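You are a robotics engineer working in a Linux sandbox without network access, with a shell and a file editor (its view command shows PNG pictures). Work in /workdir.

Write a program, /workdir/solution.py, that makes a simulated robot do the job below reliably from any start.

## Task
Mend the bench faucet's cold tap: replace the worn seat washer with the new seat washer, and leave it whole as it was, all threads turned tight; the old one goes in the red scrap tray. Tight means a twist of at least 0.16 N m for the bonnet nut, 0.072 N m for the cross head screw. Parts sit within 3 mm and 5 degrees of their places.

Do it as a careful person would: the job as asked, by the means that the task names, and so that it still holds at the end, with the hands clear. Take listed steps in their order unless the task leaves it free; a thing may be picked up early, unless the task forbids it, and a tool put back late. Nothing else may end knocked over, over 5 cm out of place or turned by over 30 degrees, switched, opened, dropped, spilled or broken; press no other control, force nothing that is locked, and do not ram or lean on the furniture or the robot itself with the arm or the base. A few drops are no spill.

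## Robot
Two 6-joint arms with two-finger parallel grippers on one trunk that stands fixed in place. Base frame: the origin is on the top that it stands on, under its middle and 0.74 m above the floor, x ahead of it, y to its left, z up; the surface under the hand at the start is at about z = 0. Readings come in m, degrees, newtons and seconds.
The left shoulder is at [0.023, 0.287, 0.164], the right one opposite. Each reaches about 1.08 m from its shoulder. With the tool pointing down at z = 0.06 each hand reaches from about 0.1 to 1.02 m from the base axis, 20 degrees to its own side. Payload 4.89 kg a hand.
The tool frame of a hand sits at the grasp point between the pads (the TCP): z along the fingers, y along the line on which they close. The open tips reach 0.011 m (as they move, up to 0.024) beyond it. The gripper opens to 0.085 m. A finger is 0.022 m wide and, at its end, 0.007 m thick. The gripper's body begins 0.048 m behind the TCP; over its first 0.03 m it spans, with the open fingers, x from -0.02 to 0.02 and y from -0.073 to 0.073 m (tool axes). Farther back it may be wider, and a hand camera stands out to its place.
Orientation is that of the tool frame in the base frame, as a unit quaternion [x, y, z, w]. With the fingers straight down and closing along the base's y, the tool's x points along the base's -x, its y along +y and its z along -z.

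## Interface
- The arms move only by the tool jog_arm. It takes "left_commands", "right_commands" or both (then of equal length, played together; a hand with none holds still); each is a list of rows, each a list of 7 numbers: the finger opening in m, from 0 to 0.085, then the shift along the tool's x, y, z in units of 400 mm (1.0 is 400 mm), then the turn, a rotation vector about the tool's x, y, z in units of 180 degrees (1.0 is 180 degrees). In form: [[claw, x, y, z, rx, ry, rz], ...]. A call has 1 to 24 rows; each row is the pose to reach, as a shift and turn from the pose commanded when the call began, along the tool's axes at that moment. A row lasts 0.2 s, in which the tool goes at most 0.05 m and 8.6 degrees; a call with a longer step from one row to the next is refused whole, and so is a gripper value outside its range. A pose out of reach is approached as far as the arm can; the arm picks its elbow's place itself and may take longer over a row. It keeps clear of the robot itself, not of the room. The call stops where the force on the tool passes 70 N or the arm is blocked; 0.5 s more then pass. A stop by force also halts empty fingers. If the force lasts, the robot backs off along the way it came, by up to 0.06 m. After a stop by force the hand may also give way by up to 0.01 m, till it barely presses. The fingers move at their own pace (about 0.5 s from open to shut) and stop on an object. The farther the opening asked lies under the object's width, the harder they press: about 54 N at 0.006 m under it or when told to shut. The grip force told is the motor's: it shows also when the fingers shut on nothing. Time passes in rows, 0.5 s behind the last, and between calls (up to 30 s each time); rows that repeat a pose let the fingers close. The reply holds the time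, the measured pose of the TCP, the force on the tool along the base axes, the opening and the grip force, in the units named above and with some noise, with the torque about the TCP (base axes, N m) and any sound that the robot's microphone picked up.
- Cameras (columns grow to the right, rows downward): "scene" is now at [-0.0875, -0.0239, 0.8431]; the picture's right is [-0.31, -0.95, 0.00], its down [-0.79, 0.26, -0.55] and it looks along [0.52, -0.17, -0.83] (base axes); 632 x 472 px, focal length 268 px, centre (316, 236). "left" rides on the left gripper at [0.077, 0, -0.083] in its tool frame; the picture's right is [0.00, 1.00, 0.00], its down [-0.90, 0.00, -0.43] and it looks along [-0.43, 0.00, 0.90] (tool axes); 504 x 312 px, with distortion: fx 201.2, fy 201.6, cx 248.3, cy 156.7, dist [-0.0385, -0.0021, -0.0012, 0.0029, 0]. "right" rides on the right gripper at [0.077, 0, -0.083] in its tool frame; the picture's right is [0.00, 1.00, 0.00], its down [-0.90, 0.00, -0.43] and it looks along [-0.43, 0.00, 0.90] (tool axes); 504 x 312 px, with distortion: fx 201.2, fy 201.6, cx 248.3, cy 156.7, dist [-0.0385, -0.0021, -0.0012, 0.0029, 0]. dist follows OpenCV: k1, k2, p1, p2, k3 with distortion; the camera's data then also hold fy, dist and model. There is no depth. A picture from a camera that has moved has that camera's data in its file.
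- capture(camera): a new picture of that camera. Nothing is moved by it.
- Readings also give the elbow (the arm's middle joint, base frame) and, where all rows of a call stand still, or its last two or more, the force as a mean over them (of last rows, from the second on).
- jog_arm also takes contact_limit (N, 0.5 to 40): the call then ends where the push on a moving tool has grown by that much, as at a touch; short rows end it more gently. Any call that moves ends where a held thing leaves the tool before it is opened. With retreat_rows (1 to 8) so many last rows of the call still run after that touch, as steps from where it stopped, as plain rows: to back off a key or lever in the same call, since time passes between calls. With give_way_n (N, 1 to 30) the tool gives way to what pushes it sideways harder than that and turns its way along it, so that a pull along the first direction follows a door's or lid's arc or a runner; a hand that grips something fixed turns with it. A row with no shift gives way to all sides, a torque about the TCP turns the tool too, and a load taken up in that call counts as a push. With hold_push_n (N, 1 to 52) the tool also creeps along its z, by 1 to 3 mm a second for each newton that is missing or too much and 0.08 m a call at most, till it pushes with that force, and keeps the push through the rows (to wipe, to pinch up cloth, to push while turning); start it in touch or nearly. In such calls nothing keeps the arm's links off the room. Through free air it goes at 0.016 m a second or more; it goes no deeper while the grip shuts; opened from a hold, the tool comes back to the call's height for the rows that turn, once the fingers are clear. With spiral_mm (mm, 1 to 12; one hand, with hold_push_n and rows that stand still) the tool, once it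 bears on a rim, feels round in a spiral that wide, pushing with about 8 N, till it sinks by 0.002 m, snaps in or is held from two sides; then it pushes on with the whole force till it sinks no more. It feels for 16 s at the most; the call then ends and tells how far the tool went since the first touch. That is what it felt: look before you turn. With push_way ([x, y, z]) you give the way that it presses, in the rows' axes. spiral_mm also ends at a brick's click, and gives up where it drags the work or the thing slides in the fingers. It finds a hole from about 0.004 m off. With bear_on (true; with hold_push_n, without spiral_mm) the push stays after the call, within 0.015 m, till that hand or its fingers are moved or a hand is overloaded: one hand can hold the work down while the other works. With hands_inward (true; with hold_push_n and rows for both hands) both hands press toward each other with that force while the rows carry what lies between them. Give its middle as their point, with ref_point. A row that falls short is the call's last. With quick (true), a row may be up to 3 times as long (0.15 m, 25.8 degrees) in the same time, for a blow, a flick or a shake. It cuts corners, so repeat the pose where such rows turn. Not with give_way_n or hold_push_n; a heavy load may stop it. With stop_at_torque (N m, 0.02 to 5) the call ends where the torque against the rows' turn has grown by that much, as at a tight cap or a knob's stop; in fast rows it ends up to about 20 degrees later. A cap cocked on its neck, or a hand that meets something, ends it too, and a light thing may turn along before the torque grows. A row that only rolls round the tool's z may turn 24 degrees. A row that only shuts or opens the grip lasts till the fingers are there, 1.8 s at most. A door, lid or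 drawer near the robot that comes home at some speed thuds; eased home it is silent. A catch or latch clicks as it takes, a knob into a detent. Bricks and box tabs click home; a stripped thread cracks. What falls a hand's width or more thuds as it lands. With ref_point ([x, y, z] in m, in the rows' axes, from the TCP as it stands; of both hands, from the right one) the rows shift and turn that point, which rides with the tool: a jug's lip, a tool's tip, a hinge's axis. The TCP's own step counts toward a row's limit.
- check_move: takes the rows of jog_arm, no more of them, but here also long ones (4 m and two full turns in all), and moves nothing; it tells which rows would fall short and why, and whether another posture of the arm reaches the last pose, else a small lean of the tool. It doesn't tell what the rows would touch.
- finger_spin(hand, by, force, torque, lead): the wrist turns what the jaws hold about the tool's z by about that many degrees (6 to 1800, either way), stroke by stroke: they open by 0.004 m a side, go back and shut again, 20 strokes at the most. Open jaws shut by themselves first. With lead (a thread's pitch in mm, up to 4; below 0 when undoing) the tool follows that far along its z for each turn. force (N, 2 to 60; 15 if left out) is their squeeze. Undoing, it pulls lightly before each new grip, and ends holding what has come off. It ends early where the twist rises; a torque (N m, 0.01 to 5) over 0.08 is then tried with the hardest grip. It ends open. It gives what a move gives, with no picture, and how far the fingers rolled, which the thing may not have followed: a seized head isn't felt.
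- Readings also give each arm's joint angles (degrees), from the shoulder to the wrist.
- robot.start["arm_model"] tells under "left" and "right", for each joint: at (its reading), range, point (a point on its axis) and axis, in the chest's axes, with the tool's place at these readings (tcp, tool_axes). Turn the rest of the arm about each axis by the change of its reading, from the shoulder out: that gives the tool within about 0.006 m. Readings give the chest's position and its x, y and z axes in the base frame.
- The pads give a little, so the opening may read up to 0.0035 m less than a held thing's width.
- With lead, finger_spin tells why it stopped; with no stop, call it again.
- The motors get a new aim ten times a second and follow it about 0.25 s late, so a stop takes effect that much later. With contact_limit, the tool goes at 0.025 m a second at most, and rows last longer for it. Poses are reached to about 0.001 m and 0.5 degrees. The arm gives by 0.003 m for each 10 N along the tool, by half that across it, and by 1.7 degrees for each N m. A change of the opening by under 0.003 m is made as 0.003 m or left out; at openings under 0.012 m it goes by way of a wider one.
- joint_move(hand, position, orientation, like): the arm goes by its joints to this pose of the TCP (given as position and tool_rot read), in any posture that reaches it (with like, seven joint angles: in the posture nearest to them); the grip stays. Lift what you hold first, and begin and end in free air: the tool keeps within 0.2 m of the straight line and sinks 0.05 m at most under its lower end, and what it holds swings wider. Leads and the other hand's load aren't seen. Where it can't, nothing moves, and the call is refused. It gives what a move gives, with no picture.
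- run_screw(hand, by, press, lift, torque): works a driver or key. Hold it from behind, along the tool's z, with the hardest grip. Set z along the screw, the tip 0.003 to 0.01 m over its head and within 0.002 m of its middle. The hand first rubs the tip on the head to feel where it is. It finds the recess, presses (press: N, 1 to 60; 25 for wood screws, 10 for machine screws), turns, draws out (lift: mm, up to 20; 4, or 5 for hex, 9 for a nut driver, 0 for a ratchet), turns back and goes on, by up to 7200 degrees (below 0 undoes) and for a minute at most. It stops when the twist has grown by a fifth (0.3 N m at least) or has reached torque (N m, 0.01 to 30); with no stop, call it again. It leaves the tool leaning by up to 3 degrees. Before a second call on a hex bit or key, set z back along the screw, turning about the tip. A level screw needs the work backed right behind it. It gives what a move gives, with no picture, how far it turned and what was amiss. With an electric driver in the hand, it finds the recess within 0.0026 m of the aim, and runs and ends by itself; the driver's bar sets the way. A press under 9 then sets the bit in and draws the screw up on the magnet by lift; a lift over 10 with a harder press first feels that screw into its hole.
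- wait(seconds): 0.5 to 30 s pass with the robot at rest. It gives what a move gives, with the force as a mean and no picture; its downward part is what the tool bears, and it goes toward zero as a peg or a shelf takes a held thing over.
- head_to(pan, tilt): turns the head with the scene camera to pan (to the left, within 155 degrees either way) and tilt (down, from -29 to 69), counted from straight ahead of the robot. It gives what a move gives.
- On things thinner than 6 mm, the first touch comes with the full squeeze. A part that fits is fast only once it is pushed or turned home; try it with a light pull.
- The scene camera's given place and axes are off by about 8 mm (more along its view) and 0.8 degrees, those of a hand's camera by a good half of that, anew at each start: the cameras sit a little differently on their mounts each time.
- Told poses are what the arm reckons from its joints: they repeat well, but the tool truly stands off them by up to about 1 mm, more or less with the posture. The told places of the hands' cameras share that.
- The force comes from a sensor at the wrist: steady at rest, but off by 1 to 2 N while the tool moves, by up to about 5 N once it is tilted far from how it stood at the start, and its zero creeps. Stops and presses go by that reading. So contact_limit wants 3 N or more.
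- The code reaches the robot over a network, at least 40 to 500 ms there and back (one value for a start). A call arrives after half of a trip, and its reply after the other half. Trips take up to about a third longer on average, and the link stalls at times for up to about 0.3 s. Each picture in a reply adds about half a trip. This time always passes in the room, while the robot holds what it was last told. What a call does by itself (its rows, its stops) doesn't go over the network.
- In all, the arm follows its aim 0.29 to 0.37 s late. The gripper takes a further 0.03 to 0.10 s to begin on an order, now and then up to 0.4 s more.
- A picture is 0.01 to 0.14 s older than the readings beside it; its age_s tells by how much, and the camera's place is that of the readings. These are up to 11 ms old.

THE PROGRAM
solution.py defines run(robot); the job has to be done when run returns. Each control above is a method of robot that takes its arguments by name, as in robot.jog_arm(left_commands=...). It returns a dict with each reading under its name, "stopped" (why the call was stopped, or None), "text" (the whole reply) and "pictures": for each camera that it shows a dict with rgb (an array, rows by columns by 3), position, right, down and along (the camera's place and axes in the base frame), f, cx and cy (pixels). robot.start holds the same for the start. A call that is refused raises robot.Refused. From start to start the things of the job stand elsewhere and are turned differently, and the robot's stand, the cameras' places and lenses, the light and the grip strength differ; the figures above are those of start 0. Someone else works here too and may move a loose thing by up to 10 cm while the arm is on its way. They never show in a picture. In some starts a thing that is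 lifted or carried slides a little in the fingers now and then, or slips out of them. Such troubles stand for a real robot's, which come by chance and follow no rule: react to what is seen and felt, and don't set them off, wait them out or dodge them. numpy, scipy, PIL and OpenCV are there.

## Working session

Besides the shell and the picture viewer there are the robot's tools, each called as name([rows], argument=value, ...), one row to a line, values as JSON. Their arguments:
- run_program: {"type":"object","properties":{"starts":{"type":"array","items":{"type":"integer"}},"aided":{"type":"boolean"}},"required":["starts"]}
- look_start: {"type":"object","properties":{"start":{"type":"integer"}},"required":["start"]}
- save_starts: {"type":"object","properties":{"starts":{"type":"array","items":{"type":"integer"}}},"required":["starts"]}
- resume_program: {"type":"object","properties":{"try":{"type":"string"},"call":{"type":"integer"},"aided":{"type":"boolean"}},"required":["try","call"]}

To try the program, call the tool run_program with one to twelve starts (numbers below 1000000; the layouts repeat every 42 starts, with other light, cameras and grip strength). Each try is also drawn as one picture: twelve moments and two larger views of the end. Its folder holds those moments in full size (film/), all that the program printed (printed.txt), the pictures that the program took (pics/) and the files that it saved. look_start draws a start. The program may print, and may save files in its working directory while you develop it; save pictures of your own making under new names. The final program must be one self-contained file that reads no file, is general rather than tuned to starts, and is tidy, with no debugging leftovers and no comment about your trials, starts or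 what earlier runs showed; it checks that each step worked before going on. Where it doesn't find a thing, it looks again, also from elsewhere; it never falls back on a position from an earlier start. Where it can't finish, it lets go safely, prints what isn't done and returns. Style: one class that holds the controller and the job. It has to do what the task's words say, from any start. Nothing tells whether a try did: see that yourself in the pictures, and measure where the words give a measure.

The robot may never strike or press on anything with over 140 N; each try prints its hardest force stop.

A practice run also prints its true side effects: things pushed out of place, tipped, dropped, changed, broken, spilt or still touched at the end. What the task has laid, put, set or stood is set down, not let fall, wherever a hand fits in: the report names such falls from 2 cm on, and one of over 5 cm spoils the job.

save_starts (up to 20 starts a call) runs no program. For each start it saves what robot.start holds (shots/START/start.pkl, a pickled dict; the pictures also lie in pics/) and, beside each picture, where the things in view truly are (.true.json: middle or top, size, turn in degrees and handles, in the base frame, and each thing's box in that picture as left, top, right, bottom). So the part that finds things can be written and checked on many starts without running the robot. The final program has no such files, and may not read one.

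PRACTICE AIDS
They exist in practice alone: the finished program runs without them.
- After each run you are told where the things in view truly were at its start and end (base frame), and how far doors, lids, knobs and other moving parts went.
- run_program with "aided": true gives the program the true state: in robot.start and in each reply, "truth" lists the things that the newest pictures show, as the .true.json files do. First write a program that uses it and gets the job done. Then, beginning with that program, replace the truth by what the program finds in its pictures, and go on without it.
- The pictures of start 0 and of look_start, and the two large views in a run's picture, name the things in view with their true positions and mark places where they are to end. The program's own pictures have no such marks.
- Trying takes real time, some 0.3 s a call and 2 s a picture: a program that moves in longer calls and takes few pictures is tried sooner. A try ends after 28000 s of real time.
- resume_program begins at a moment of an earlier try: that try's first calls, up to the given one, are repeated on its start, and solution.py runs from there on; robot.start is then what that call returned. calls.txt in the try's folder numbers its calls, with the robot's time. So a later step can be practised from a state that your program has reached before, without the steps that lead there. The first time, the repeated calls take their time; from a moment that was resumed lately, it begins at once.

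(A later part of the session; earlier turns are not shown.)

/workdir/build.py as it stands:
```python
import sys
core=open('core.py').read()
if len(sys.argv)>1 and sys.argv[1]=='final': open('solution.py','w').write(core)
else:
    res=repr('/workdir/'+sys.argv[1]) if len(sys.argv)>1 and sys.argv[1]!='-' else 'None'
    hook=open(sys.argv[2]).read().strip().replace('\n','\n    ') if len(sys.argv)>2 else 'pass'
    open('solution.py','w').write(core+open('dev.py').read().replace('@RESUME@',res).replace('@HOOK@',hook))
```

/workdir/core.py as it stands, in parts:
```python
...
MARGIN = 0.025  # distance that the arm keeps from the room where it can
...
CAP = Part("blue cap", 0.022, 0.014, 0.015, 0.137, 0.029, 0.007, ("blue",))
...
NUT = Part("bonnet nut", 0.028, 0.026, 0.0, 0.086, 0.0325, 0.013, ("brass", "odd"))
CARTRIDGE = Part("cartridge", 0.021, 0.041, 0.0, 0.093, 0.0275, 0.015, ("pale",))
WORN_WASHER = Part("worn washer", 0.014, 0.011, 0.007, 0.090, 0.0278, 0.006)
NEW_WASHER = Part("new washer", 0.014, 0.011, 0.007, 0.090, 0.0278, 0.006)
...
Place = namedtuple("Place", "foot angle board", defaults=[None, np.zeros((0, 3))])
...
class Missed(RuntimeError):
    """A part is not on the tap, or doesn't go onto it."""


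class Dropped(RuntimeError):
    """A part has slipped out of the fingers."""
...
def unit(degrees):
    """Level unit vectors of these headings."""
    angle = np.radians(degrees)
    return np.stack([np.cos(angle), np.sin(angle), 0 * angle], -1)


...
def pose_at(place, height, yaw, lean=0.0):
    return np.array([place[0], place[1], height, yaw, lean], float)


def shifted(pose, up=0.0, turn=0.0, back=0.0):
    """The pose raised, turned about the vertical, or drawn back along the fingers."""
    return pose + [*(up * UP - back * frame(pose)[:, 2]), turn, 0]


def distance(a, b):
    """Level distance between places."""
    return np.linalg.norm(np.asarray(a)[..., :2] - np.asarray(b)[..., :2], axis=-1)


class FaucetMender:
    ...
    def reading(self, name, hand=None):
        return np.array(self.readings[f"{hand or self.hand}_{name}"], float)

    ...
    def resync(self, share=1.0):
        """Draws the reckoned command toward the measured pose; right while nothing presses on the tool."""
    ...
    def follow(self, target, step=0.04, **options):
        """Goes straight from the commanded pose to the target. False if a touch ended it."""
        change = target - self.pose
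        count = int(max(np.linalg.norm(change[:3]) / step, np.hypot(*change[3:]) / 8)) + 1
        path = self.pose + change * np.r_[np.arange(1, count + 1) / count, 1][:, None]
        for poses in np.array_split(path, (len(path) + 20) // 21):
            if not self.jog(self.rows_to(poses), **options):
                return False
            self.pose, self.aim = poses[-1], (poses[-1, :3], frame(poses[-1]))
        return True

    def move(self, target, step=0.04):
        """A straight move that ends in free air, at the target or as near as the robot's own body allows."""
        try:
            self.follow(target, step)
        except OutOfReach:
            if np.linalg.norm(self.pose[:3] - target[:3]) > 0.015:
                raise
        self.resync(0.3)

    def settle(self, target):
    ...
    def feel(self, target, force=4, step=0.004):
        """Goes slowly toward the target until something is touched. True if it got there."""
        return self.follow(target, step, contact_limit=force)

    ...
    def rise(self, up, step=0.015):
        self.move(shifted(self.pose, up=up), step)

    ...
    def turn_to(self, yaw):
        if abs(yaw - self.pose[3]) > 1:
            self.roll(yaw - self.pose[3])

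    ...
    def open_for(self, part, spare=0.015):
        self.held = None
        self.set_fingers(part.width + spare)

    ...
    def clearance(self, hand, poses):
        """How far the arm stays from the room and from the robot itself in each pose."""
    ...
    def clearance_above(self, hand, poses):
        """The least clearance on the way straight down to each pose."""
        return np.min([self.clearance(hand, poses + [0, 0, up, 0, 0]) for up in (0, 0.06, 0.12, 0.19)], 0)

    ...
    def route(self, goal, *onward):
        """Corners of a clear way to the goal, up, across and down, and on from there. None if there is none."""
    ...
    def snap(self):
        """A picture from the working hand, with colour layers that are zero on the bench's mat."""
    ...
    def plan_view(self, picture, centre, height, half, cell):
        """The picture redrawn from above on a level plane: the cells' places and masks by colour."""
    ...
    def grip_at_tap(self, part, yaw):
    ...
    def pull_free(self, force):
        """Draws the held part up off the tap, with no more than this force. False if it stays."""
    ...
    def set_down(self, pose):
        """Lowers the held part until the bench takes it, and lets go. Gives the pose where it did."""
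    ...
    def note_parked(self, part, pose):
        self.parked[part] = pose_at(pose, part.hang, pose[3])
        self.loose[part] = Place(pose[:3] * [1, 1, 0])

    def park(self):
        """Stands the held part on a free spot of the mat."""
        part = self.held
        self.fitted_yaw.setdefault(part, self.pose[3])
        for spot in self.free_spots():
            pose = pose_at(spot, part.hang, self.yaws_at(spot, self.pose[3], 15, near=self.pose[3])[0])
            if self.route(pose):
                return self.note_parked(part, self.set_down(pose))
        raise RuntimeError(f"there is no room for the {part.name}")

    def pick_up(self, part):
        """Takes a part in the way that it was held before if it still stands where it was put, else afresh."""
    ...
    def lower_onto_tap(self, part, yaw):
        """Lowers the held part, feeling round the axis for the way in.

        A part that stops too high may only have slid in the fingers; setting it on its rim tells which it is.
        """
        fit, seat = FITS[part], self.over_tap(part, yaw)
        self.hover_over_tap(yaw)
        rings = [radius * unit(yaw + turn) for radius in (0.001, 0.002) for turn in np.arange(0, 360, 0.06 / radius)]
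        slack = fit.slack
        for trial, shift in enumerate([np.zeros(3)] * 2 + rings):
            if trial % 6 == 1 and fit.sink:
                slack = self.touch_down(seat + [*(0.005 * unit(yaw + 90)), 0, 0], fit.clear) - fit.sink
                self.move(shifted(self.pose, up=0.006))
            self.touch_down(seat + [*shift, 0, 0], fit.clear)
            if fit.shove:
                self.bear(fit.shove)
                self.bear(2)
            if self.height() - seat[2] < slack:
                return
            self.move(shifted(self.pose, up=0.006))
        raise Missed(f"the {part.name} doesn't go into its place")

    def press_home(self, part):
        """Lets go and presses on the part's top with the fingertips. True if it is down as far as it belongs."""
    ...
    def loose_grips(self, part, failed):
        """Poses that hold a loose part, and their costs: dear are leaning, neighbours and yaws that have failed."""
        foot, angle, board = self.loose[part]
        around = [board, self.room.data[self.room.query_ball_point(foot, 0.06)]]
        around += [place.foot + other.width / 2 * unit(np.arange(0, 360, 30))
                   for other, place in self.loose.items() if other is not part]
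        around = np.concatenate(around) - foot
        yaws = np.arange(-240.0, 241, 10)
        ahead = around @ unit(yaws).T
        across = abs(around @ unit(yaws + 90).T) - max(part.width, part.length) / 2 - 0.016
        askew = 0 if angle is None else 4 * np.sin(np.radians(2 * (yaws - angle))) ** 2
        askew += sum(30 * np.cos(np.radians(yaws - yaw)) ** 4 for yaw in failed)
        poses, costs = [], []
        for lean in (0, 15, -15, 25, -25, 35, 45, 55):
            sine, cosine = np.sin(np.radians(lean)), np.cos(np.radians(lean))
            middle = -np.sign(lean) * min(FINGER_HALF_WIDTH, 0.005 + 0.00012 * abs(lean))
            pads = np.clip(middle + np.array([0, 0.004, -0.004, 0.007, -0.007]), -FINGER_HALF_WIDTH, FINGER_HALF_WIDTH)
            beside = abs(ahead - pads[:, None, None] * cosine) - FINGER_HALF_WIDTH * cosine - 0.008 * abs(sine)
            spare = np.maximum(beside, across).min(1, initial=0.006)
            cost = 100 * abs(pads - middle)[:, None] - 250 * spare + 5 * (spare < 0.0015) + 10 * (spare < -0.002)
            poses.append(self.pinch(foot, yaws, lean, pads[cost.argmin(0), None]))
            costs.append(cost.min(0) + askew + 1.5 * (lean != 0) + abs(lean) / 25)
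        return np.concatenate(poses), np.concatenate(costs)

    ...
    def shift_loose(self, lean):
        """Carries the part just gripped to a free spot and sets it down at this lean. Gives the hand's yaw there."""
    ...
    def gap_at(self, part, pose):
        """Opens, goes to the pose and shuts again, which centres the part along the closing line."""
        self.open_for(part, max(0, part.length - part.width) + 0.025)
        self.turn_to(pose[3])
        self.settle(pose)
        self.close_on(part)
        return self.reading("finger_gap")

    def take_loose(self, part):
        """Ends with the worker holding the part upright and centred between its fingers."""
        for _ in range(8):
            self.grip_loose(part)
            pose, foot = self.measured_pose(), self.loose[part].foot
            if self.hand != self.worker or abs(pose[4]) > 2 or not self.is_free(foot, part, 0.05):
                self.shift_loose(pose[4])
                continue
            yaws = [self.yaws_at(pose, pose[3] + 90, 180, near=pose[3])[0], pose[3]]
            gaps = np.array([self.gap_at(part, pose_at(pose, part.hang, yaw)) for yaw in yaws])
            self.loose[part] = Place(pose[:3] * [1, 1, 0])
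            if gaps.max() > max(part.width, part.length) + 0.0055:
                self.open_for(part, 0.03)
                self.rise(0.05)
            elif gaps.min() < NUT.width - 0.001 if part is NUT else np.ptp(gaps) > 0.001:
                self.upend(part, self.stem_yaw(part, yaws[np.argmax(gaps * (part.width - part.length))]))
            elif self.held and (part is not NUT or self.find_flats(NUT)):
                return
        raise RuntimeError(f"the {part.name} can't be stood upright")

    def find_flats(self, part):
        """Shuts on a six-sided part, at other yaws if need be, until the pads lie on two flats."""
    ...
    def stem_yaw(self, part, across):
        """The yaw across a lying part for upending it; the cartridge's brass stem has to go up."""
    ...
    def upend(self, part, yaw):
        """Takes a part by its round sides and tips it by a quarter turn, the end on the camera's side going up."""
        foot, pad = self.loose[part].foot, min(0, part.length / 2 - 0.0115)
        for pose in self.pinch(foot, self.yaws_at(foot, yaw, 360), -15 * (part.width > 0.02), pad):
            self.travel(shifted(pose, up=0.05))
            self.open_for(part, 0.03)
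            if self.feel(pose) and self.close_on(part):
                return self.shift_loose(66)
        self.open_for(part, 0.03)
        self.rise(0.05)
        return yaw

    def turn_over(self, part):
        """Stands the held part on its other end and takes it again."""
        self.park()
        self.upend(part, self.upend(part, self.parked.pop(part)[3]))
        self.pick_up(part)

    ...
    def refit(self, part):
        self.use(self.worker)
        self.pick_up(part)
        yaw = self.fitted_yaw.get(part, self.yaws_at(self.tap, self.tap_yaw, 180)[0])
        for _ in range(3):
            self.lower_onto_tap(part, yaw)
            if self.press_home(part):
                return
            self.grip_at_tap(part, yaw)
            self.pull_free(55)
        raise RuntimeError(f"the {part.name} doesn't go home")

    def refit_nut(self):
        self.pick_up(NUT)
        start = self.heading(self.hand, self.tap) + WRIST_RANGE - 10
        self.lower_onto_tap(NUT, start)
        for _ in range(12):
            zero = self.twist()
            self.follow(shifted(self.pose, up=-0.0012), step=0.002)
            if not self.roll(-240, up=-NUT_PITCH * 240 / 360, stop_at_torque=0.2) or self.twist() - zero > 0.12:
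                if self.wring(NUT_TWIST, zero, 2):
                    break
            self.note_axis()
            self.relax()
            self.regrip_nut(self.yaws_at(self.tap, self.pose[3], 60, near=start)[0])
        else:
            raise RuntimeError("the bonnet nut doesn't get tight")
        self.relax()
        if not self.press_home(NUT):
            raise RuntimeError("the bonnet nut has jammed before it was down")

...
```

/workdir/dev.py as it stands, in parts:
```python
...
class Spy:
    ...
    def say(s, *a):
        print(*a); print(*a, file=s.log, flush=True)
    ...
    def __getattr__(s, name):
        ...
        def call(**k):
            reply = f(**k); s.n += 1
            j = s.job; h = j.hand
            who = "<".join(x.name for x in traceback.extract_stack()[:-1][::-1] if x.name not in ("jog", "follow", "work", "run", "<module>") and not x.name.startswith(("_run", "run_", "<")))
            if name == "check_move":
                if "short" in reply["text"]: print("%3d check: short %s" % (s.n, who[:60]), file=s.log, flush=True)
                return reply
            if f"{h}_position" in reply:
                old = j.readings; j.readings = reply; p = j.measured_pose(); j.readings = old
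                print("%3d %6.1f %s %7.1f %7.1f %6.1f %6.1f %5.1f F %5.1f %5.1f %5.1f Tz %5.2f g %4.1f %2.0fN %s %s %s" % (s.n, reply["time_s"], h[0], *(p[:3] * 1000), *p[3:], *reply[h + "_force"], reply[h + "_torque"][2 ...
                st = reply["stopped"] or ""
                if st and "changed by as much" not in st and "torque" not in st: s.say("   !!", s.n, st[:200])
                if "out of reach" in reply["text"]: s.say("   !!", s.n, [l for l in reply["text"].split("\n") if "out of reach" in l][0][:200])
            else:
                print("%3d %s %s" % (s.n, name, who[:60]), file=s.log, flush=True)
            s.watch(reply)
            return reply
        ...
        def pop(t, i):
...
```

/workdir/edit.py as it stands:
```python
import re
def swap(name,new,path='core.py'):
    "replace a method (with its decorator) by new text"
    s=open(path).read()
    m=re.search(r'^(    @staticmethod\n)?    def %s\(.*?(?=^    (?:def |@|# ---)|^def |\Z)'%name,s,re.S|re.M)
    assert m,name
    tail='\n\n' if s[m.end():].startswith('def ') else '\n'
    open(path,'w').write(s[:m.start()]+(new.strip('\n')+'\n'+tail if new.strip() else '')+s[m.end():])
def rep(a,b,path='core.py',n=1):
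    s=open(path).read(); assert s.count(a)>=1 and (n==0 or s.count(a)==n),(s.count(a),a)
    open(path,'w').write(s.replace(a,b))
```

```bash
cd /workdir && f=runs/045_start54/x_log.txt; grep -n -B3 -A1 "~moved.*leaflet" $f | cut -c1-170 | head -50; sed -n 1,75p $f | cut -c1-170; grep -n "feel<touch_down<lower_onto_tap<wrong" $f | cut -c1-100 | awk '{printf "%s ",$6}'; grep -A12 "^went on" $f | cut -c1-150
```

```text
10-349  634.2 l   428.3    95.0  212.7  -61.7  65.8 F  -1.4   0.2  -1.8 Tz -0.23 g 20.4 40N move<travel<set_down<shift_loose<upend<lay<do_step  
11-350  636.0 l   427.6    95.9   45.2  -61.6  66.1 F  -0.9   0.6  -2.7 Tz -0.13 g 20.4 40N move<travel<set_down<shift_loose<upend<lay<do_step  
12-351  639.6 l   427.4    95.6   21.1  -61.6  66.1 F  -0.2   0.6  -0.8 Tz -0.06 g 20.4 40N feel<set_down<shift_loose<upend<lay<do_step  STOP
13:   ~moved 351 faucet leaflet [0.623, 0.051, 0.133] -> [0.631, 0.05, 0.133] yaw -91.0 -90.0 tilt 0
14-352  641.3 l   427.4    95.6   21.1  -61.6  66.1 F  -0.4   0.4  -2.0 Tz -0.08 g 36.4  0N set_fingers<open_for<set_down<shift_loose<upend<lay<do_step  
338  616.0 l   309.6    33.8  209.7  -61.8   0.1 F   0.6  -0.7  -0.4 Tz -0.02 g  0.0 30N move<travel<upend<lay<do_step  
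339  617.7 l   307.3  -124.6  209.0  -61.8 -14.6 F   1.2  -0.5   0.2 Tz -0.02 g  0.0 30N move<travel<upend<lay<do_step  
340  619.4 l   307.2  -124.4   77.6  -61.7 -15.3 F   0.7  -1.1   0.2 Tz  0.03 g  0.0 30N move<travel<upend<lay<do_step  
341  621.2 l   307.3  -124.4   77.7  -61.7 -15.3 F   0.6  -1.1   0.2 Tz  0.03 g 51.2  0N set_fingers<open_for<upend<lay<do_step  
342  624.7 l   306.4  -124.5   28.1  -61.7 -15.2 F   0.9  -0.6  -0.1 Tz  0.01 g 51.2  0N feel<upend<lay<do_step  
343  626.4 l   306.4  -124.4   28.2  -61.7 -15.2 F   0.9  -0.1   0.6 Tz  0.01 g 20.4 40N set_fingers<close_on<upend<lay<do_step  
344  628.1 l   305.1  -122.7   45.9  -61.7 -15.2 F   1.3  -1.2  -0.2 Tz -0.02 g 20.4 40N move<shift_loose<upend<lay<do_step  
347  629.6 l   299.2  -111.0   94.3  -61.7 -15.3 F   1.2  -0.6  -0.9 Tz -0.03 g 20.4 40N move<travel<set_down<shift_loose<upend<lay<do_step  
348  631.1 l   299.1  -110.9  212.9  -61.7 -15.3 F   0.5  -0.9  -0.2 Tz  0.01 g 20.4 40N move<travel<set_down<shift_loose<upend<lay<do_step  
349  634.2 l   428.3    95.0  212.7  -61.7  65.8 F  -1.4   0.2  -1.8 Tz -0.23 g 20.4 40N move<travel<set_down<shift_loose<upend<lay<do_step  
350  636.0 l   427.6    95.9   45.2  -61.6  66.1 F  -0.9   0.6  -2.7 Tz -0.13 g 20.4 40N move<travel<set_down<shift_loose<upend<lay<do_step  
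351  639.6 l   427.4    95.6   21.1  -61.6  66.1 F  -0.2   0.6  -0.8 Tz -0.06 g 20.4 40N feel<set_down<shift_loose<upend<lay<do_step  STOP
   ~moved 351 faucet leaflet [0.623, 0.051, 0.133] -> [0.631, 0.05, 0.133] yaw -91.0 -90.0 tilt 0
352  641.3 l   427.4    95.6   21.1  -61.6  66.1 F  -0.4   0.4  -2.0 Tz -0.08 g 36.4  0N set_fingers<open_for<set_down<shift_loose<upend<lay<do_step  
353  643.0 l   427.2    95.5   71.0  -61.8  65.8 F  -0.7   1.0  -2.3 Tz -0.07 g 36.4  0N move<set_down<shift_loose<upend<lay<do_step  
== call 353 t 643 done: lay 
356  645.1 l   426.8    95.1  209.5  -61.7  65.9 F  -0.3   0.6  -2.1 Tz -0.09 g 85.2  0N move<travel<grip_loose<take_loose<pick_up<refit<do_step  
357  648.8 l   419.8   109.1  209.9 -149.9   0.1 F  -0.1  -0.7   0.2 Tz -0.01 g 85.2  0N move<travel<grip_loose<take_loose<pick_up<refit<do_step  
358  650.5 l   419.3   109.8   85.9 -149.9   0.0 F   0.4  -0.7   0.3 Tz  0.01 g 85.2  0N move<travel<grip_loose<take_loose<pick_up<refit<do_step  
359 capture snap<grip_loose<take_loose<pick_up<refit<do_step
   ~find_part cartridge [0.4279 0.1014 0.    ] angle 127 n=0 err 5.7 true [0.426, 0.096, 0.009] tilt 103 yaw 97.0
361  652.7 l   419.2   109.9   86.0 -149.9   0.0 F   0.5  -0.6   0.3 Tz  0.01 g 56.4  0N set_fingers<open_for<grip_loose<take_loose<pick_up<refit<do_  
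362  653.8 l   427.7   101.4   80.8 -149.9   0.1 F   0.2   0.2  -0.3 Tz  0.00 g 56.4  0N move<settle<grip_loose<take_loose<pick_up<refit<do_step  
363  657.5 l   428.0   101.4   26.2 -149.9   0.0 F   0.4  -0.5   0.5 Tz -0.01 g 56.4  0N feel<grip_loose<take_loose<pick_up<refit<do_step  
364  659.2 l   427.9   101.5   26.2 -150.1   0.1 F   0.1  -0.4   0.3 Tz -0.01 g 42.4 40N set_fingers<close_on<grip_loose<take_loose<pick_up<refit<do_  
365  660.9 l   427.9   101.5   26.2 -150.1   0.1 F   0.4  -0.4   0.2 Tz -0.01 g 66.5  0N set_fingers<open_for<gap_at<take_loose<pick_up<refit<do_step  
366  662.8 l   427.9   101.5   26.1  -60.4  -0.1 F   0.1  -0.6   0.7 Tz -0.02 g 66.5  0N roll<turn_to<gap_at<take_loose<pick_up<refit<do_step  
367  663.9 l   427.8   101.6   27.0  -60.5  -0.1 F   0.7  -0.4   0.5 Tz -0.02 g 66.5  0N move<settle<gap_at<take_loose<pick_up<refit<do_step  
368  665.8 l   427.8   101.6   27.1  -60.5  -0.1 F   0.4  -0.9   1.0 Tz  0.00 g 20.4 40N set_fingers<close_on<gap_at<take_loose<pick_up<refit<do_step  
369  667.7 l   427.8   101.6   27.0  -60.5  -0.1 F   0.2  -0.7   0.6 Tz  0.00 g 66.0  0N set_fingers<open_for<gap_at<take_loose<pick_up<refit<do_step  
370  669.5 l   427.8   101.6   26.8 -150.0  -0.1 F   0.1  -0.5   0.5 Tz -0.02 g 66.0  0N roll<turn_to<gap_at<take_loose<pick_up<refit<do_step  
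371  670.6 l   427.8   101.6   26.9 -149.9  -0.1 F   0.3  -0.4   0.5 Tz -0.02 g 66.0  0N move<settle<gap_at<take_loose<pick_up<refit<do_step  
372  672.3 l   429.2   102.9   35.0 -150.0   0.4 F   0.4   6.7  17.2 Tz  0.02 g 27.6 39N set_fingers<close_on<gap_at<take_loose<pick_up<refit<do_step  
373  674.9 l   429.5   103.0   36.0 -149.9   0.4 F   0.4   0.0   0.5 Tz  0.00 g 61.2  0N set_fingers<open_for<stem_yaw<take_loose<pick_up<refit<do_st  
374  676.6 l   427.6   101.4   77.8 -149.9  -0.1 F   0.3  -0.8  -0.4 Tz -0.02 g 61.2  0N move<rise<stem_yaw<take_loose<pick_up<refit<do_step  
375 capture snap<stem_yaw<take_loose<pick_up<refit<do_step
377  678.5 l   427.6   101.5  209.6 -149.9  -0.1 F   0.8  -0.5  -0.4 Tz -0.03 g 61.2  0N move<travel<upend<take_loose<pick_up<refit<do_step  
378  682.8 l   429.3    98.8  209.4   -7.1  -7.8 F   0.8  -0.5   0.3 Tz -0.03 g 61.2  0N move<travel<upend<take_loose<pick_up<refit<do_step  
379  686.9 l   431.0    95.8  209.4  119.8 -15.4 F  -0.7  -0.5  -0.1 Tz -0.05 g 61.2  0N move<travel<upend<take_loose<pick_up<refit<do_step  
380  688.6 l   431.1    95.9   78.2  119.8 -14.8 F   0.4   0.6  -0.1 Tz  0.01 g 61.2  0N move<travel<upend<take_loose<pick_up<refit<do_step  
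381  690.3 l   431.1    95.9   78.1  119.8 -14.8 F   0.2   0.3   0.1 Tz  0.01 g 51.2  0N set_fingers<open_for<upend<take_loose<pick_up<refit<do_step  
382  693.8 l   431.1    96.1   27.9  119.8 -14.8 F   0.3   0.2  -0.1 Tz  0.02 g 51.2  0N feel<upend<take_loose<pick_up<refit<do_step  
383  695.7 l   431.1    96.1   27.9  119.8 -14.8 F   0.1   0.0   0.0 Tz  0.00 g 20.4 40N set_fingers<close_on<upend<take_loose<pick_up<refit<do_step  
384  697.4 l   432.2    94.3   45.6  119.8 -14.8 F   1.1  -0.2  -0.5 Tz  0.01 g 20.4 40N move<shift_loose<upend<take_loose<pick_up<refit<do_step  
   ~held 384 cold stem cartridge [ 5.2  0.3 18.9] tilt 101 
385 check: short reaches<route<shift_loose<upend<take_loose<pick_up<refit<do_
386 check: short reaches<route<shift_loose<upend<take_loose<pick_up<refit<do_
387 check: short reaches<route<shift_loose<upend<take_loose<pick_up<refit<do_
388 check: short reaches<route<shift_loose<upend<take_loose<pick_up<refit<do_
389 check: short reaches<route<shift_loose<upend<take_loose<pick_up<refit<do_
390 check: short reaches<route<shift_loose<upend<take_loose<pick_up<refit<do_
393  699.2 l   439.1    83.1   94.1  119.8 -14.8 F   0.2  -0.2  -0.1 Tz -0.04 g 20.4 40N move<travel<set_down<shift_loose<upend<take_loose<pick_up<re  
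394  700.7 l   439.0    82.8  212.5  119.8 -14.9 F   1.0   0.3  -1.0 Tz  0.01 g 20.4 40N move<travel<set_down<shift_loose<upend<take_loose<pick_up<re  
395  704.2 l   428.5   124.0  212.4   59.6  65.9 F   0.3   2.3  -1.9 Tz  0.21 g 20.4 40N move<travel<set_down<shift_loose<upend<take_loose<pick_up<re  
   ~held 395 cold stem cartridge [ 5.4  0.1 18. ] tilt 20 (SLID)
396  706.1 l   427.8   123.7   45.1   59.7  65.9 F   0.3   2.3  -1.8 Tz  0.23 g 20.4 40N move<travel<set_down<shift_loose<upend<take_loose<pick_up<re  
397  709.2 l   427.7   123.7   25.3   59.6  65.9 F   0.2   2.3  -0.4 Tz  0.24 g 20.4 40N feel<set_down<shift_loose<upend<take_loose<pick_up<refit<do_  STOP
398  710.9 l   427.7   123.7   25.3   59.6  65.9 F   0.4   2.8  -1.1 Tz  0.22 g 36.4  0N set_fingers<open_for<set_down<shift_loose<upend<take_loose<p  
399  712.6 l   427.5   123.6   75.3   59.6  65.9 F   0.2   2.9  -1.8 Tz  0.25 g 36.4  0N move<set_down<shift_loose<upend<take_loose<pick_up<refit<do_  
402  714.3 l   451.4   163.1   95.6   59.6  65.9 F   0.3   2.6  -2.1 Tz  0.21 g 85.2  0N move<travel<grip_loose<take_loose<pick_up<refit<do_step  
403  715.8 l   451.0   163.1  209.8   59.7  65.9 F   0.9   2.8  -1.6 Tz  0.13 g 85.2  0N move<travel<grip_loose<take_loose<pick_up<refit<do_step  
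404  719.5 l   434.5   134.9  209.9  -52.7  31.0 F  -0.3   1.2  -0.3 Tz -0.01 g 85.2  0N move<travel<grip_loose<take_loose<pick_up<refit<do_step  
405  723.0 l   421.1   110.4  209.2 -149.9  -0.4 F   0.5   0.9   0.4 Tz -0.01 g 85.2  0N move<travel<grip_loose<take_loose<pick_up<refit<do_step  
406  724.7 l   419.9   109.7   86.2 -149.7  -0.1 F   0.2  -0.1   0.0 Tz  0.02 g 85.2  0N move<travel<grip_loose<take_loose<pick_up<refit<do_step  
407 capture snap<grip_loose<take_loose<pick_up<refit<do_step
   ~find_part cartridge [0.4228 0.1147 0.    ] angle 45 n=0 err 1.1 true [0.422, 0.114, 0.021] tilt 0 yaw -153.0
409  726.8 l   419.8   109.7   86.3 -149.7  -0.1 F   0.3   0.1   0.1 Tz  0.02 g 56.4  0N set_fingers<open_for<grip_loose<take_loose<pick_up<refit<do_  
410  727.9 l   423.0   114.7   80.7 -149.7  -0.1 F   0.0  -0.4   0.5 Tz  0.00 g 56.4  0N move<settle<grip_loose<take_loose<pick_up<refit<do_step  
411  731.6 l   423.2   114.4   26.8 -150.2  -0.3 F   0.7  -0.1   0.6 Tz  0.01 g 56.4  0N feel<grip_loose<take_loose<pick_up<refit<do_step  
412  733.5 l   422.8   115.6   26.5 -150.2  -0.3 F   0.3   0.0   0.3 Tz  0.01 g 20.4 40N set_fingers<close_on<grip_loose<take_loose<pick_up<refit<do_  
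413  735.4 l   422.8   115.5   26.5 -150.2  -0.3 F   0.1  -0.1  -0.1 Tz  0.01 g 65.5  0N set_fingers<open_for<gap_at<take_loose<pick_up<refit<do_step  
414  737.3 l   422.8   115.3   26.4  -60.4   0.0 F   0.0  -0.2  -0.1 Tz  0.00 g 65.5  0N roll<turn_to<gap_at<take_loose<pick_up<refit<do_step  
415  738.4 l   423.1   116.1   27.6  -60.4   0.0 F   0.0  -0.6   0.6 Tz -0.01 g 65.5  0N move<settle<gap_at<take_loose<pick_up<refit<do_step  
416  740.3 l   423.2   116.1   27.7  -60.4   0.0 F   0.0  -0.8   0.9 Tz -0.02 g 20.4 40N set_fingers<close_on<gap_at<take_loose<pick_up<refit<do_step  
417  742.1 l   423.2   116.1   27.6  -60.4   0.0 F   0.1  -0.8   0.6 Tz -0.01 g 66.0  0N set_fingers<open_for<gap_at<take_loose<pick_up<refit<do_step  
142.1 142.1 142.0 150.3 142.1 150.0 142.1 149.1 150.2 149.9 149.2 150.0 149.6 149.9 149.9 149.9 149.9 149.8 149.9 150.0 175.1 173.6 173.4 went on 0.0058
855 1434.8 l   310.4    33.9  170.6  -61.5   0.1 F   0.5  -1.1   0.9 Tz -0.02 g 36.7  0N set_fingers<open_for<press_home<g<wrong<do_step  
856 1436.1 l   310.2    33.9  187.8  -61.6   0.1 F  -0.3  -1.0   0.5 Tz  0.00 g 36.7  0N move<press_home<g<wrong<do_step  
857 1437.8 l   310.2    33.9  187.8  -61.6   0.1 F   0.0  -0.9   0.5 Tz -0.01 g  0.0 32N set_fingers<press_home<g<wrong<do_step  
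858 1438.9 l   310.2    33.9  187.8  -61.6   0.1 F  -0.4  -0.8   0.7 Tz -0.01 g  0.0 32N move<settle<touch_down<press_home<g<wrong<do_step  
859 1440.2 l   310.4    33.8  183.1  -61.5   0.1 F  -0.5  -0.8   2.2 Tz  0.00 g  0.0 30N feel<touch_down<press_home<g<wrong<do_step  STOP
860 1441.3 l   310.3    33.7  195.8  -61.6   0.0 F   0.3  -0.3   0.0 Tz -0.01 g  0.0 31N move<rise<press_home<g<wrong<do_step  
   ~press_home blue cap False 9.8
home False
861 1442.3 l   309.8    34.1  209.3  -61.6  -0.1 F  -0.3  -0.3   0.5 Tz  0.00 g  0.0 32N move<travel<hover_over_tap<grip_at_tap<wrong<do_step  
862 1444.2 l   309.8    34.1  209.2  -61.6  -0.1 F  -0.4  -0.6   0.7 Tz  0.00 g 36.7  0N set_fingers<open_for<grip_at_tap<wrong<do_step  
863 1445.3 l   309.6    34.0  182.9  -61.6  -0.1 F  -0.1  -0.7   1.7 Tz -0.02 g 36.7  0N move<settle<grip_at_tap<wrong<do_step  
864 1447.2 l   309.6    33.9  166.1  -61.6  -0.1 F   0.1  -1.0   0.4 Tz  0.01 g 36.7  0N feel<grip_at_tap<wrong<do_step  
```

```bash
cd /workdir && python - <<'E'
from edit import *
rep('''        askew = 0 if angle is None else 4 * np.sin(np.radians(2 * (yaws - angle))) ** 2
        askew += sum(''','''        askew = 0 if angle is None else 4 * np.sin(np.radians((1 if part is CARTRIDGE else 2) * (yaws - angle))) ** 2
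        askew += sum(''')
rep('''                if self.route(pose):
                    self.set_down(pose)
                    self.loose[part] = Place(spot)''','''                if self.clearance_above(self.hand, pose)[0] > MARGIN and self.route(pose):
                    self.set_down(pose)
                    self.loose[part] = Place(spot)''')
rep('''            gaps = np.array([self.gap_at(part, pose_at(pose, part.hang, yaw)) for yaw in yaws])
            self.loose[part] = Place(pose[:3] * [1, 1, 0])
            if gaps.max() > max(part.width, part.length) + 0.0055:
                self.open_for(part, 0.03)
                self.rise(0.05)
            elif gaps.min() < NUT.width - 0.001 if part is NUT else np.ptp(gaps) > 0.001:
                self.upend(part, self.stem_yaw(part, yaws[np.argmax(gaps * (part.width - part.length))]))
            elif self.held and (part is not NUT or self.find_flats(NUT)):
                return
''','''            self.loose[part] = Place(pose[:3] * [1, 1, 0])
            if part is CARTRIDGE and self.upend_cartridge(*yaws):
                continue
            gaps = np.array([self.gap_at(part, pose_at(pose, part.hang, yaw)) for yaw in yaws])
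            lying = gaps.min() < NUT.width - 0.001 if part is NUT else np.ptp(gaps) > 0.001
            askew = gaps.max() > max(part.width, part.length) + 0.0055
            if self.held and not lying and not askew and (part is not NUT or self.find_flats(NUT)):
                return
            self.let_be(part)
            if lying and not askew:
                self.upend(part, yaws[np.argmax(gaps * (part.width - part.length))])
''')
swap('stem_yaw','''
    def let_be(self, part):
        self.open_for(part, 0.04)
        self.rise(0.06)

    def upend_cartridge(self, aside, across):
        """Looks along the last grip's closing line to see which way the brass stem points. False if that is up."""
        foot = self.loose[CARTRIDGE].foot
        self.let_be(CARTRIDGE)
        self.turn_to(aside)
        view = self.plan_view(self.snap(), foot, 0.005, 0.025, 0.0005)
        stem = np.median(view["places"][view["brown"] > np.percentile(view["brown"], 97)], 0) - foot
        if abs(stem @ unit(aside)) > 0.008:
            self.feel(pose_at(foot, CARTRIDGE.hang, aside))
            return False
        yaw = across + 180 * (stem @ unit(across) > 0)
        self.loose[CARTRIDGE] = Place(foot + (stem @ unit(yaw) + 0.014) * unit(yaw))
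        self.upend(CARTRIDGE, yaw)
        return True
''')
rep('''                return self.shift_loose(66)
        self.open_for(part, 0.03)
        self.rise(0.05)
''','''                return self.shift_loose(66)
        self.let_be(part)
''')
swap('turn_over','''
    def take_afresh(self, part):
        """Puts the held part down and takes it again; a cap or nut that has tumbled is stood on its other end."""
        self.park()
        yaw = self.parked.pop(part)[3]
        if part in self.dropped and part in (CAP, NUT):
            self.upend(part, self.upend(part, yaw))
        self.pick_up(part)
''')
rep('''        """Lowers the held part, feeling round the axis for the way in.
''','''        """Lowers the held part, feeling round the axis for the way in. False if there is none.
''')
rep('''                return
            self.move(shifted(self.pose, up=0.006))
        raise Missed(f"the {part.name} doesn't go into its place")
''','''                return True
            self.move(shifted(self.pose, up=0.006))
        return False

    def put_on_tap(self, part, yaw):
        for _ in range(3):
            if self.lower_onto_tap(part, yaw):
                return
            self.take_afresh(part)
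        raise RuntimeError(f"the {part.name} doesn't go into its place")
''')
rep('''            self.lower_onto_tap(part, yaw)
            if self.press_home(part):
                return
            self.grip_at_tap(part, yaw)
            self.pull_free(55)
''','''            self.put_on_tap(part, yaw)
            if self.press_home(part):
                return
            self.grip_at_tap(part, yaw)
            if not self.pull_free(55):
                break
            self.take_afresh(part)
''')
rep('''        self.lower_onto_tap(NUT, start)''','''        self.put_on_tap(NUT, start)''')
rep('''"""A part is not on the tap, or doesn't go onto it."""''','''"""The fingers didn't get hold of a part on the tap."""''')
rep('''        return np.min([self.clearance(hand, poses + [0, 0, up, 0, 0]) for up''','''        return np.min([self.clearance(hand, poses + np.array([0, 0, up, 0, 0])) for up''')
rep('''("jog", "follow", "work",''','''("jog", "follow", "work", "do_step", "g", "pull", "slip_jog",''','dev.py')
E
cat > hook_slip.py <<'E'
rng = np.random.default_rng(SEED + int(1e4 * abs(robot.start["left_position"][0] + robot.start["right_position"][1])))
pool = [CAP, NUT, CARTRIDGE, CAP, NUT, CARTRIDGE, NEW_WASHER, WORN_WASHER]
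targets = {pool[k] for k in rng.choice(len(pool), 2, replace=False)}
plain_jog = job.jog
def slip_jog(rows, **o):
    rows = np.array(rows, float); part = job.held
    if part in targets and np.abs(rows[-1, 1:4]).max() * 0.4 > 0.025 and rng.random() < 0.17:
        targets.remove(part)
        k = int(rng.integers(len(rows) - 1)); rows = rows[:k + 2]; rows[k:, 0] = job.reading("finger_gap") + 0.005
        job.readings = spy.jog_arm(**{job.hand + "_commands": rows.tolist()}, **o); job.resync()
        job.held = None; job.gap[job.hand] = rows[-1, 0]
        spy.say("   practice drop", spy.n, part.name, job.pose[:3].round(3), "from tap %.3f" % distance(job.pose, job.tap))
        raise Dropped(part)
    return plain_jog(rows, **o)
job.jog = slip_jog
E
sed 's/SEED/1/' hook_slip.py > v/h.py; python build.py - v/h.py; python -m pyflakes core.py 2>/dev/null; python -c "import solution"
```

```text
(no output)
```

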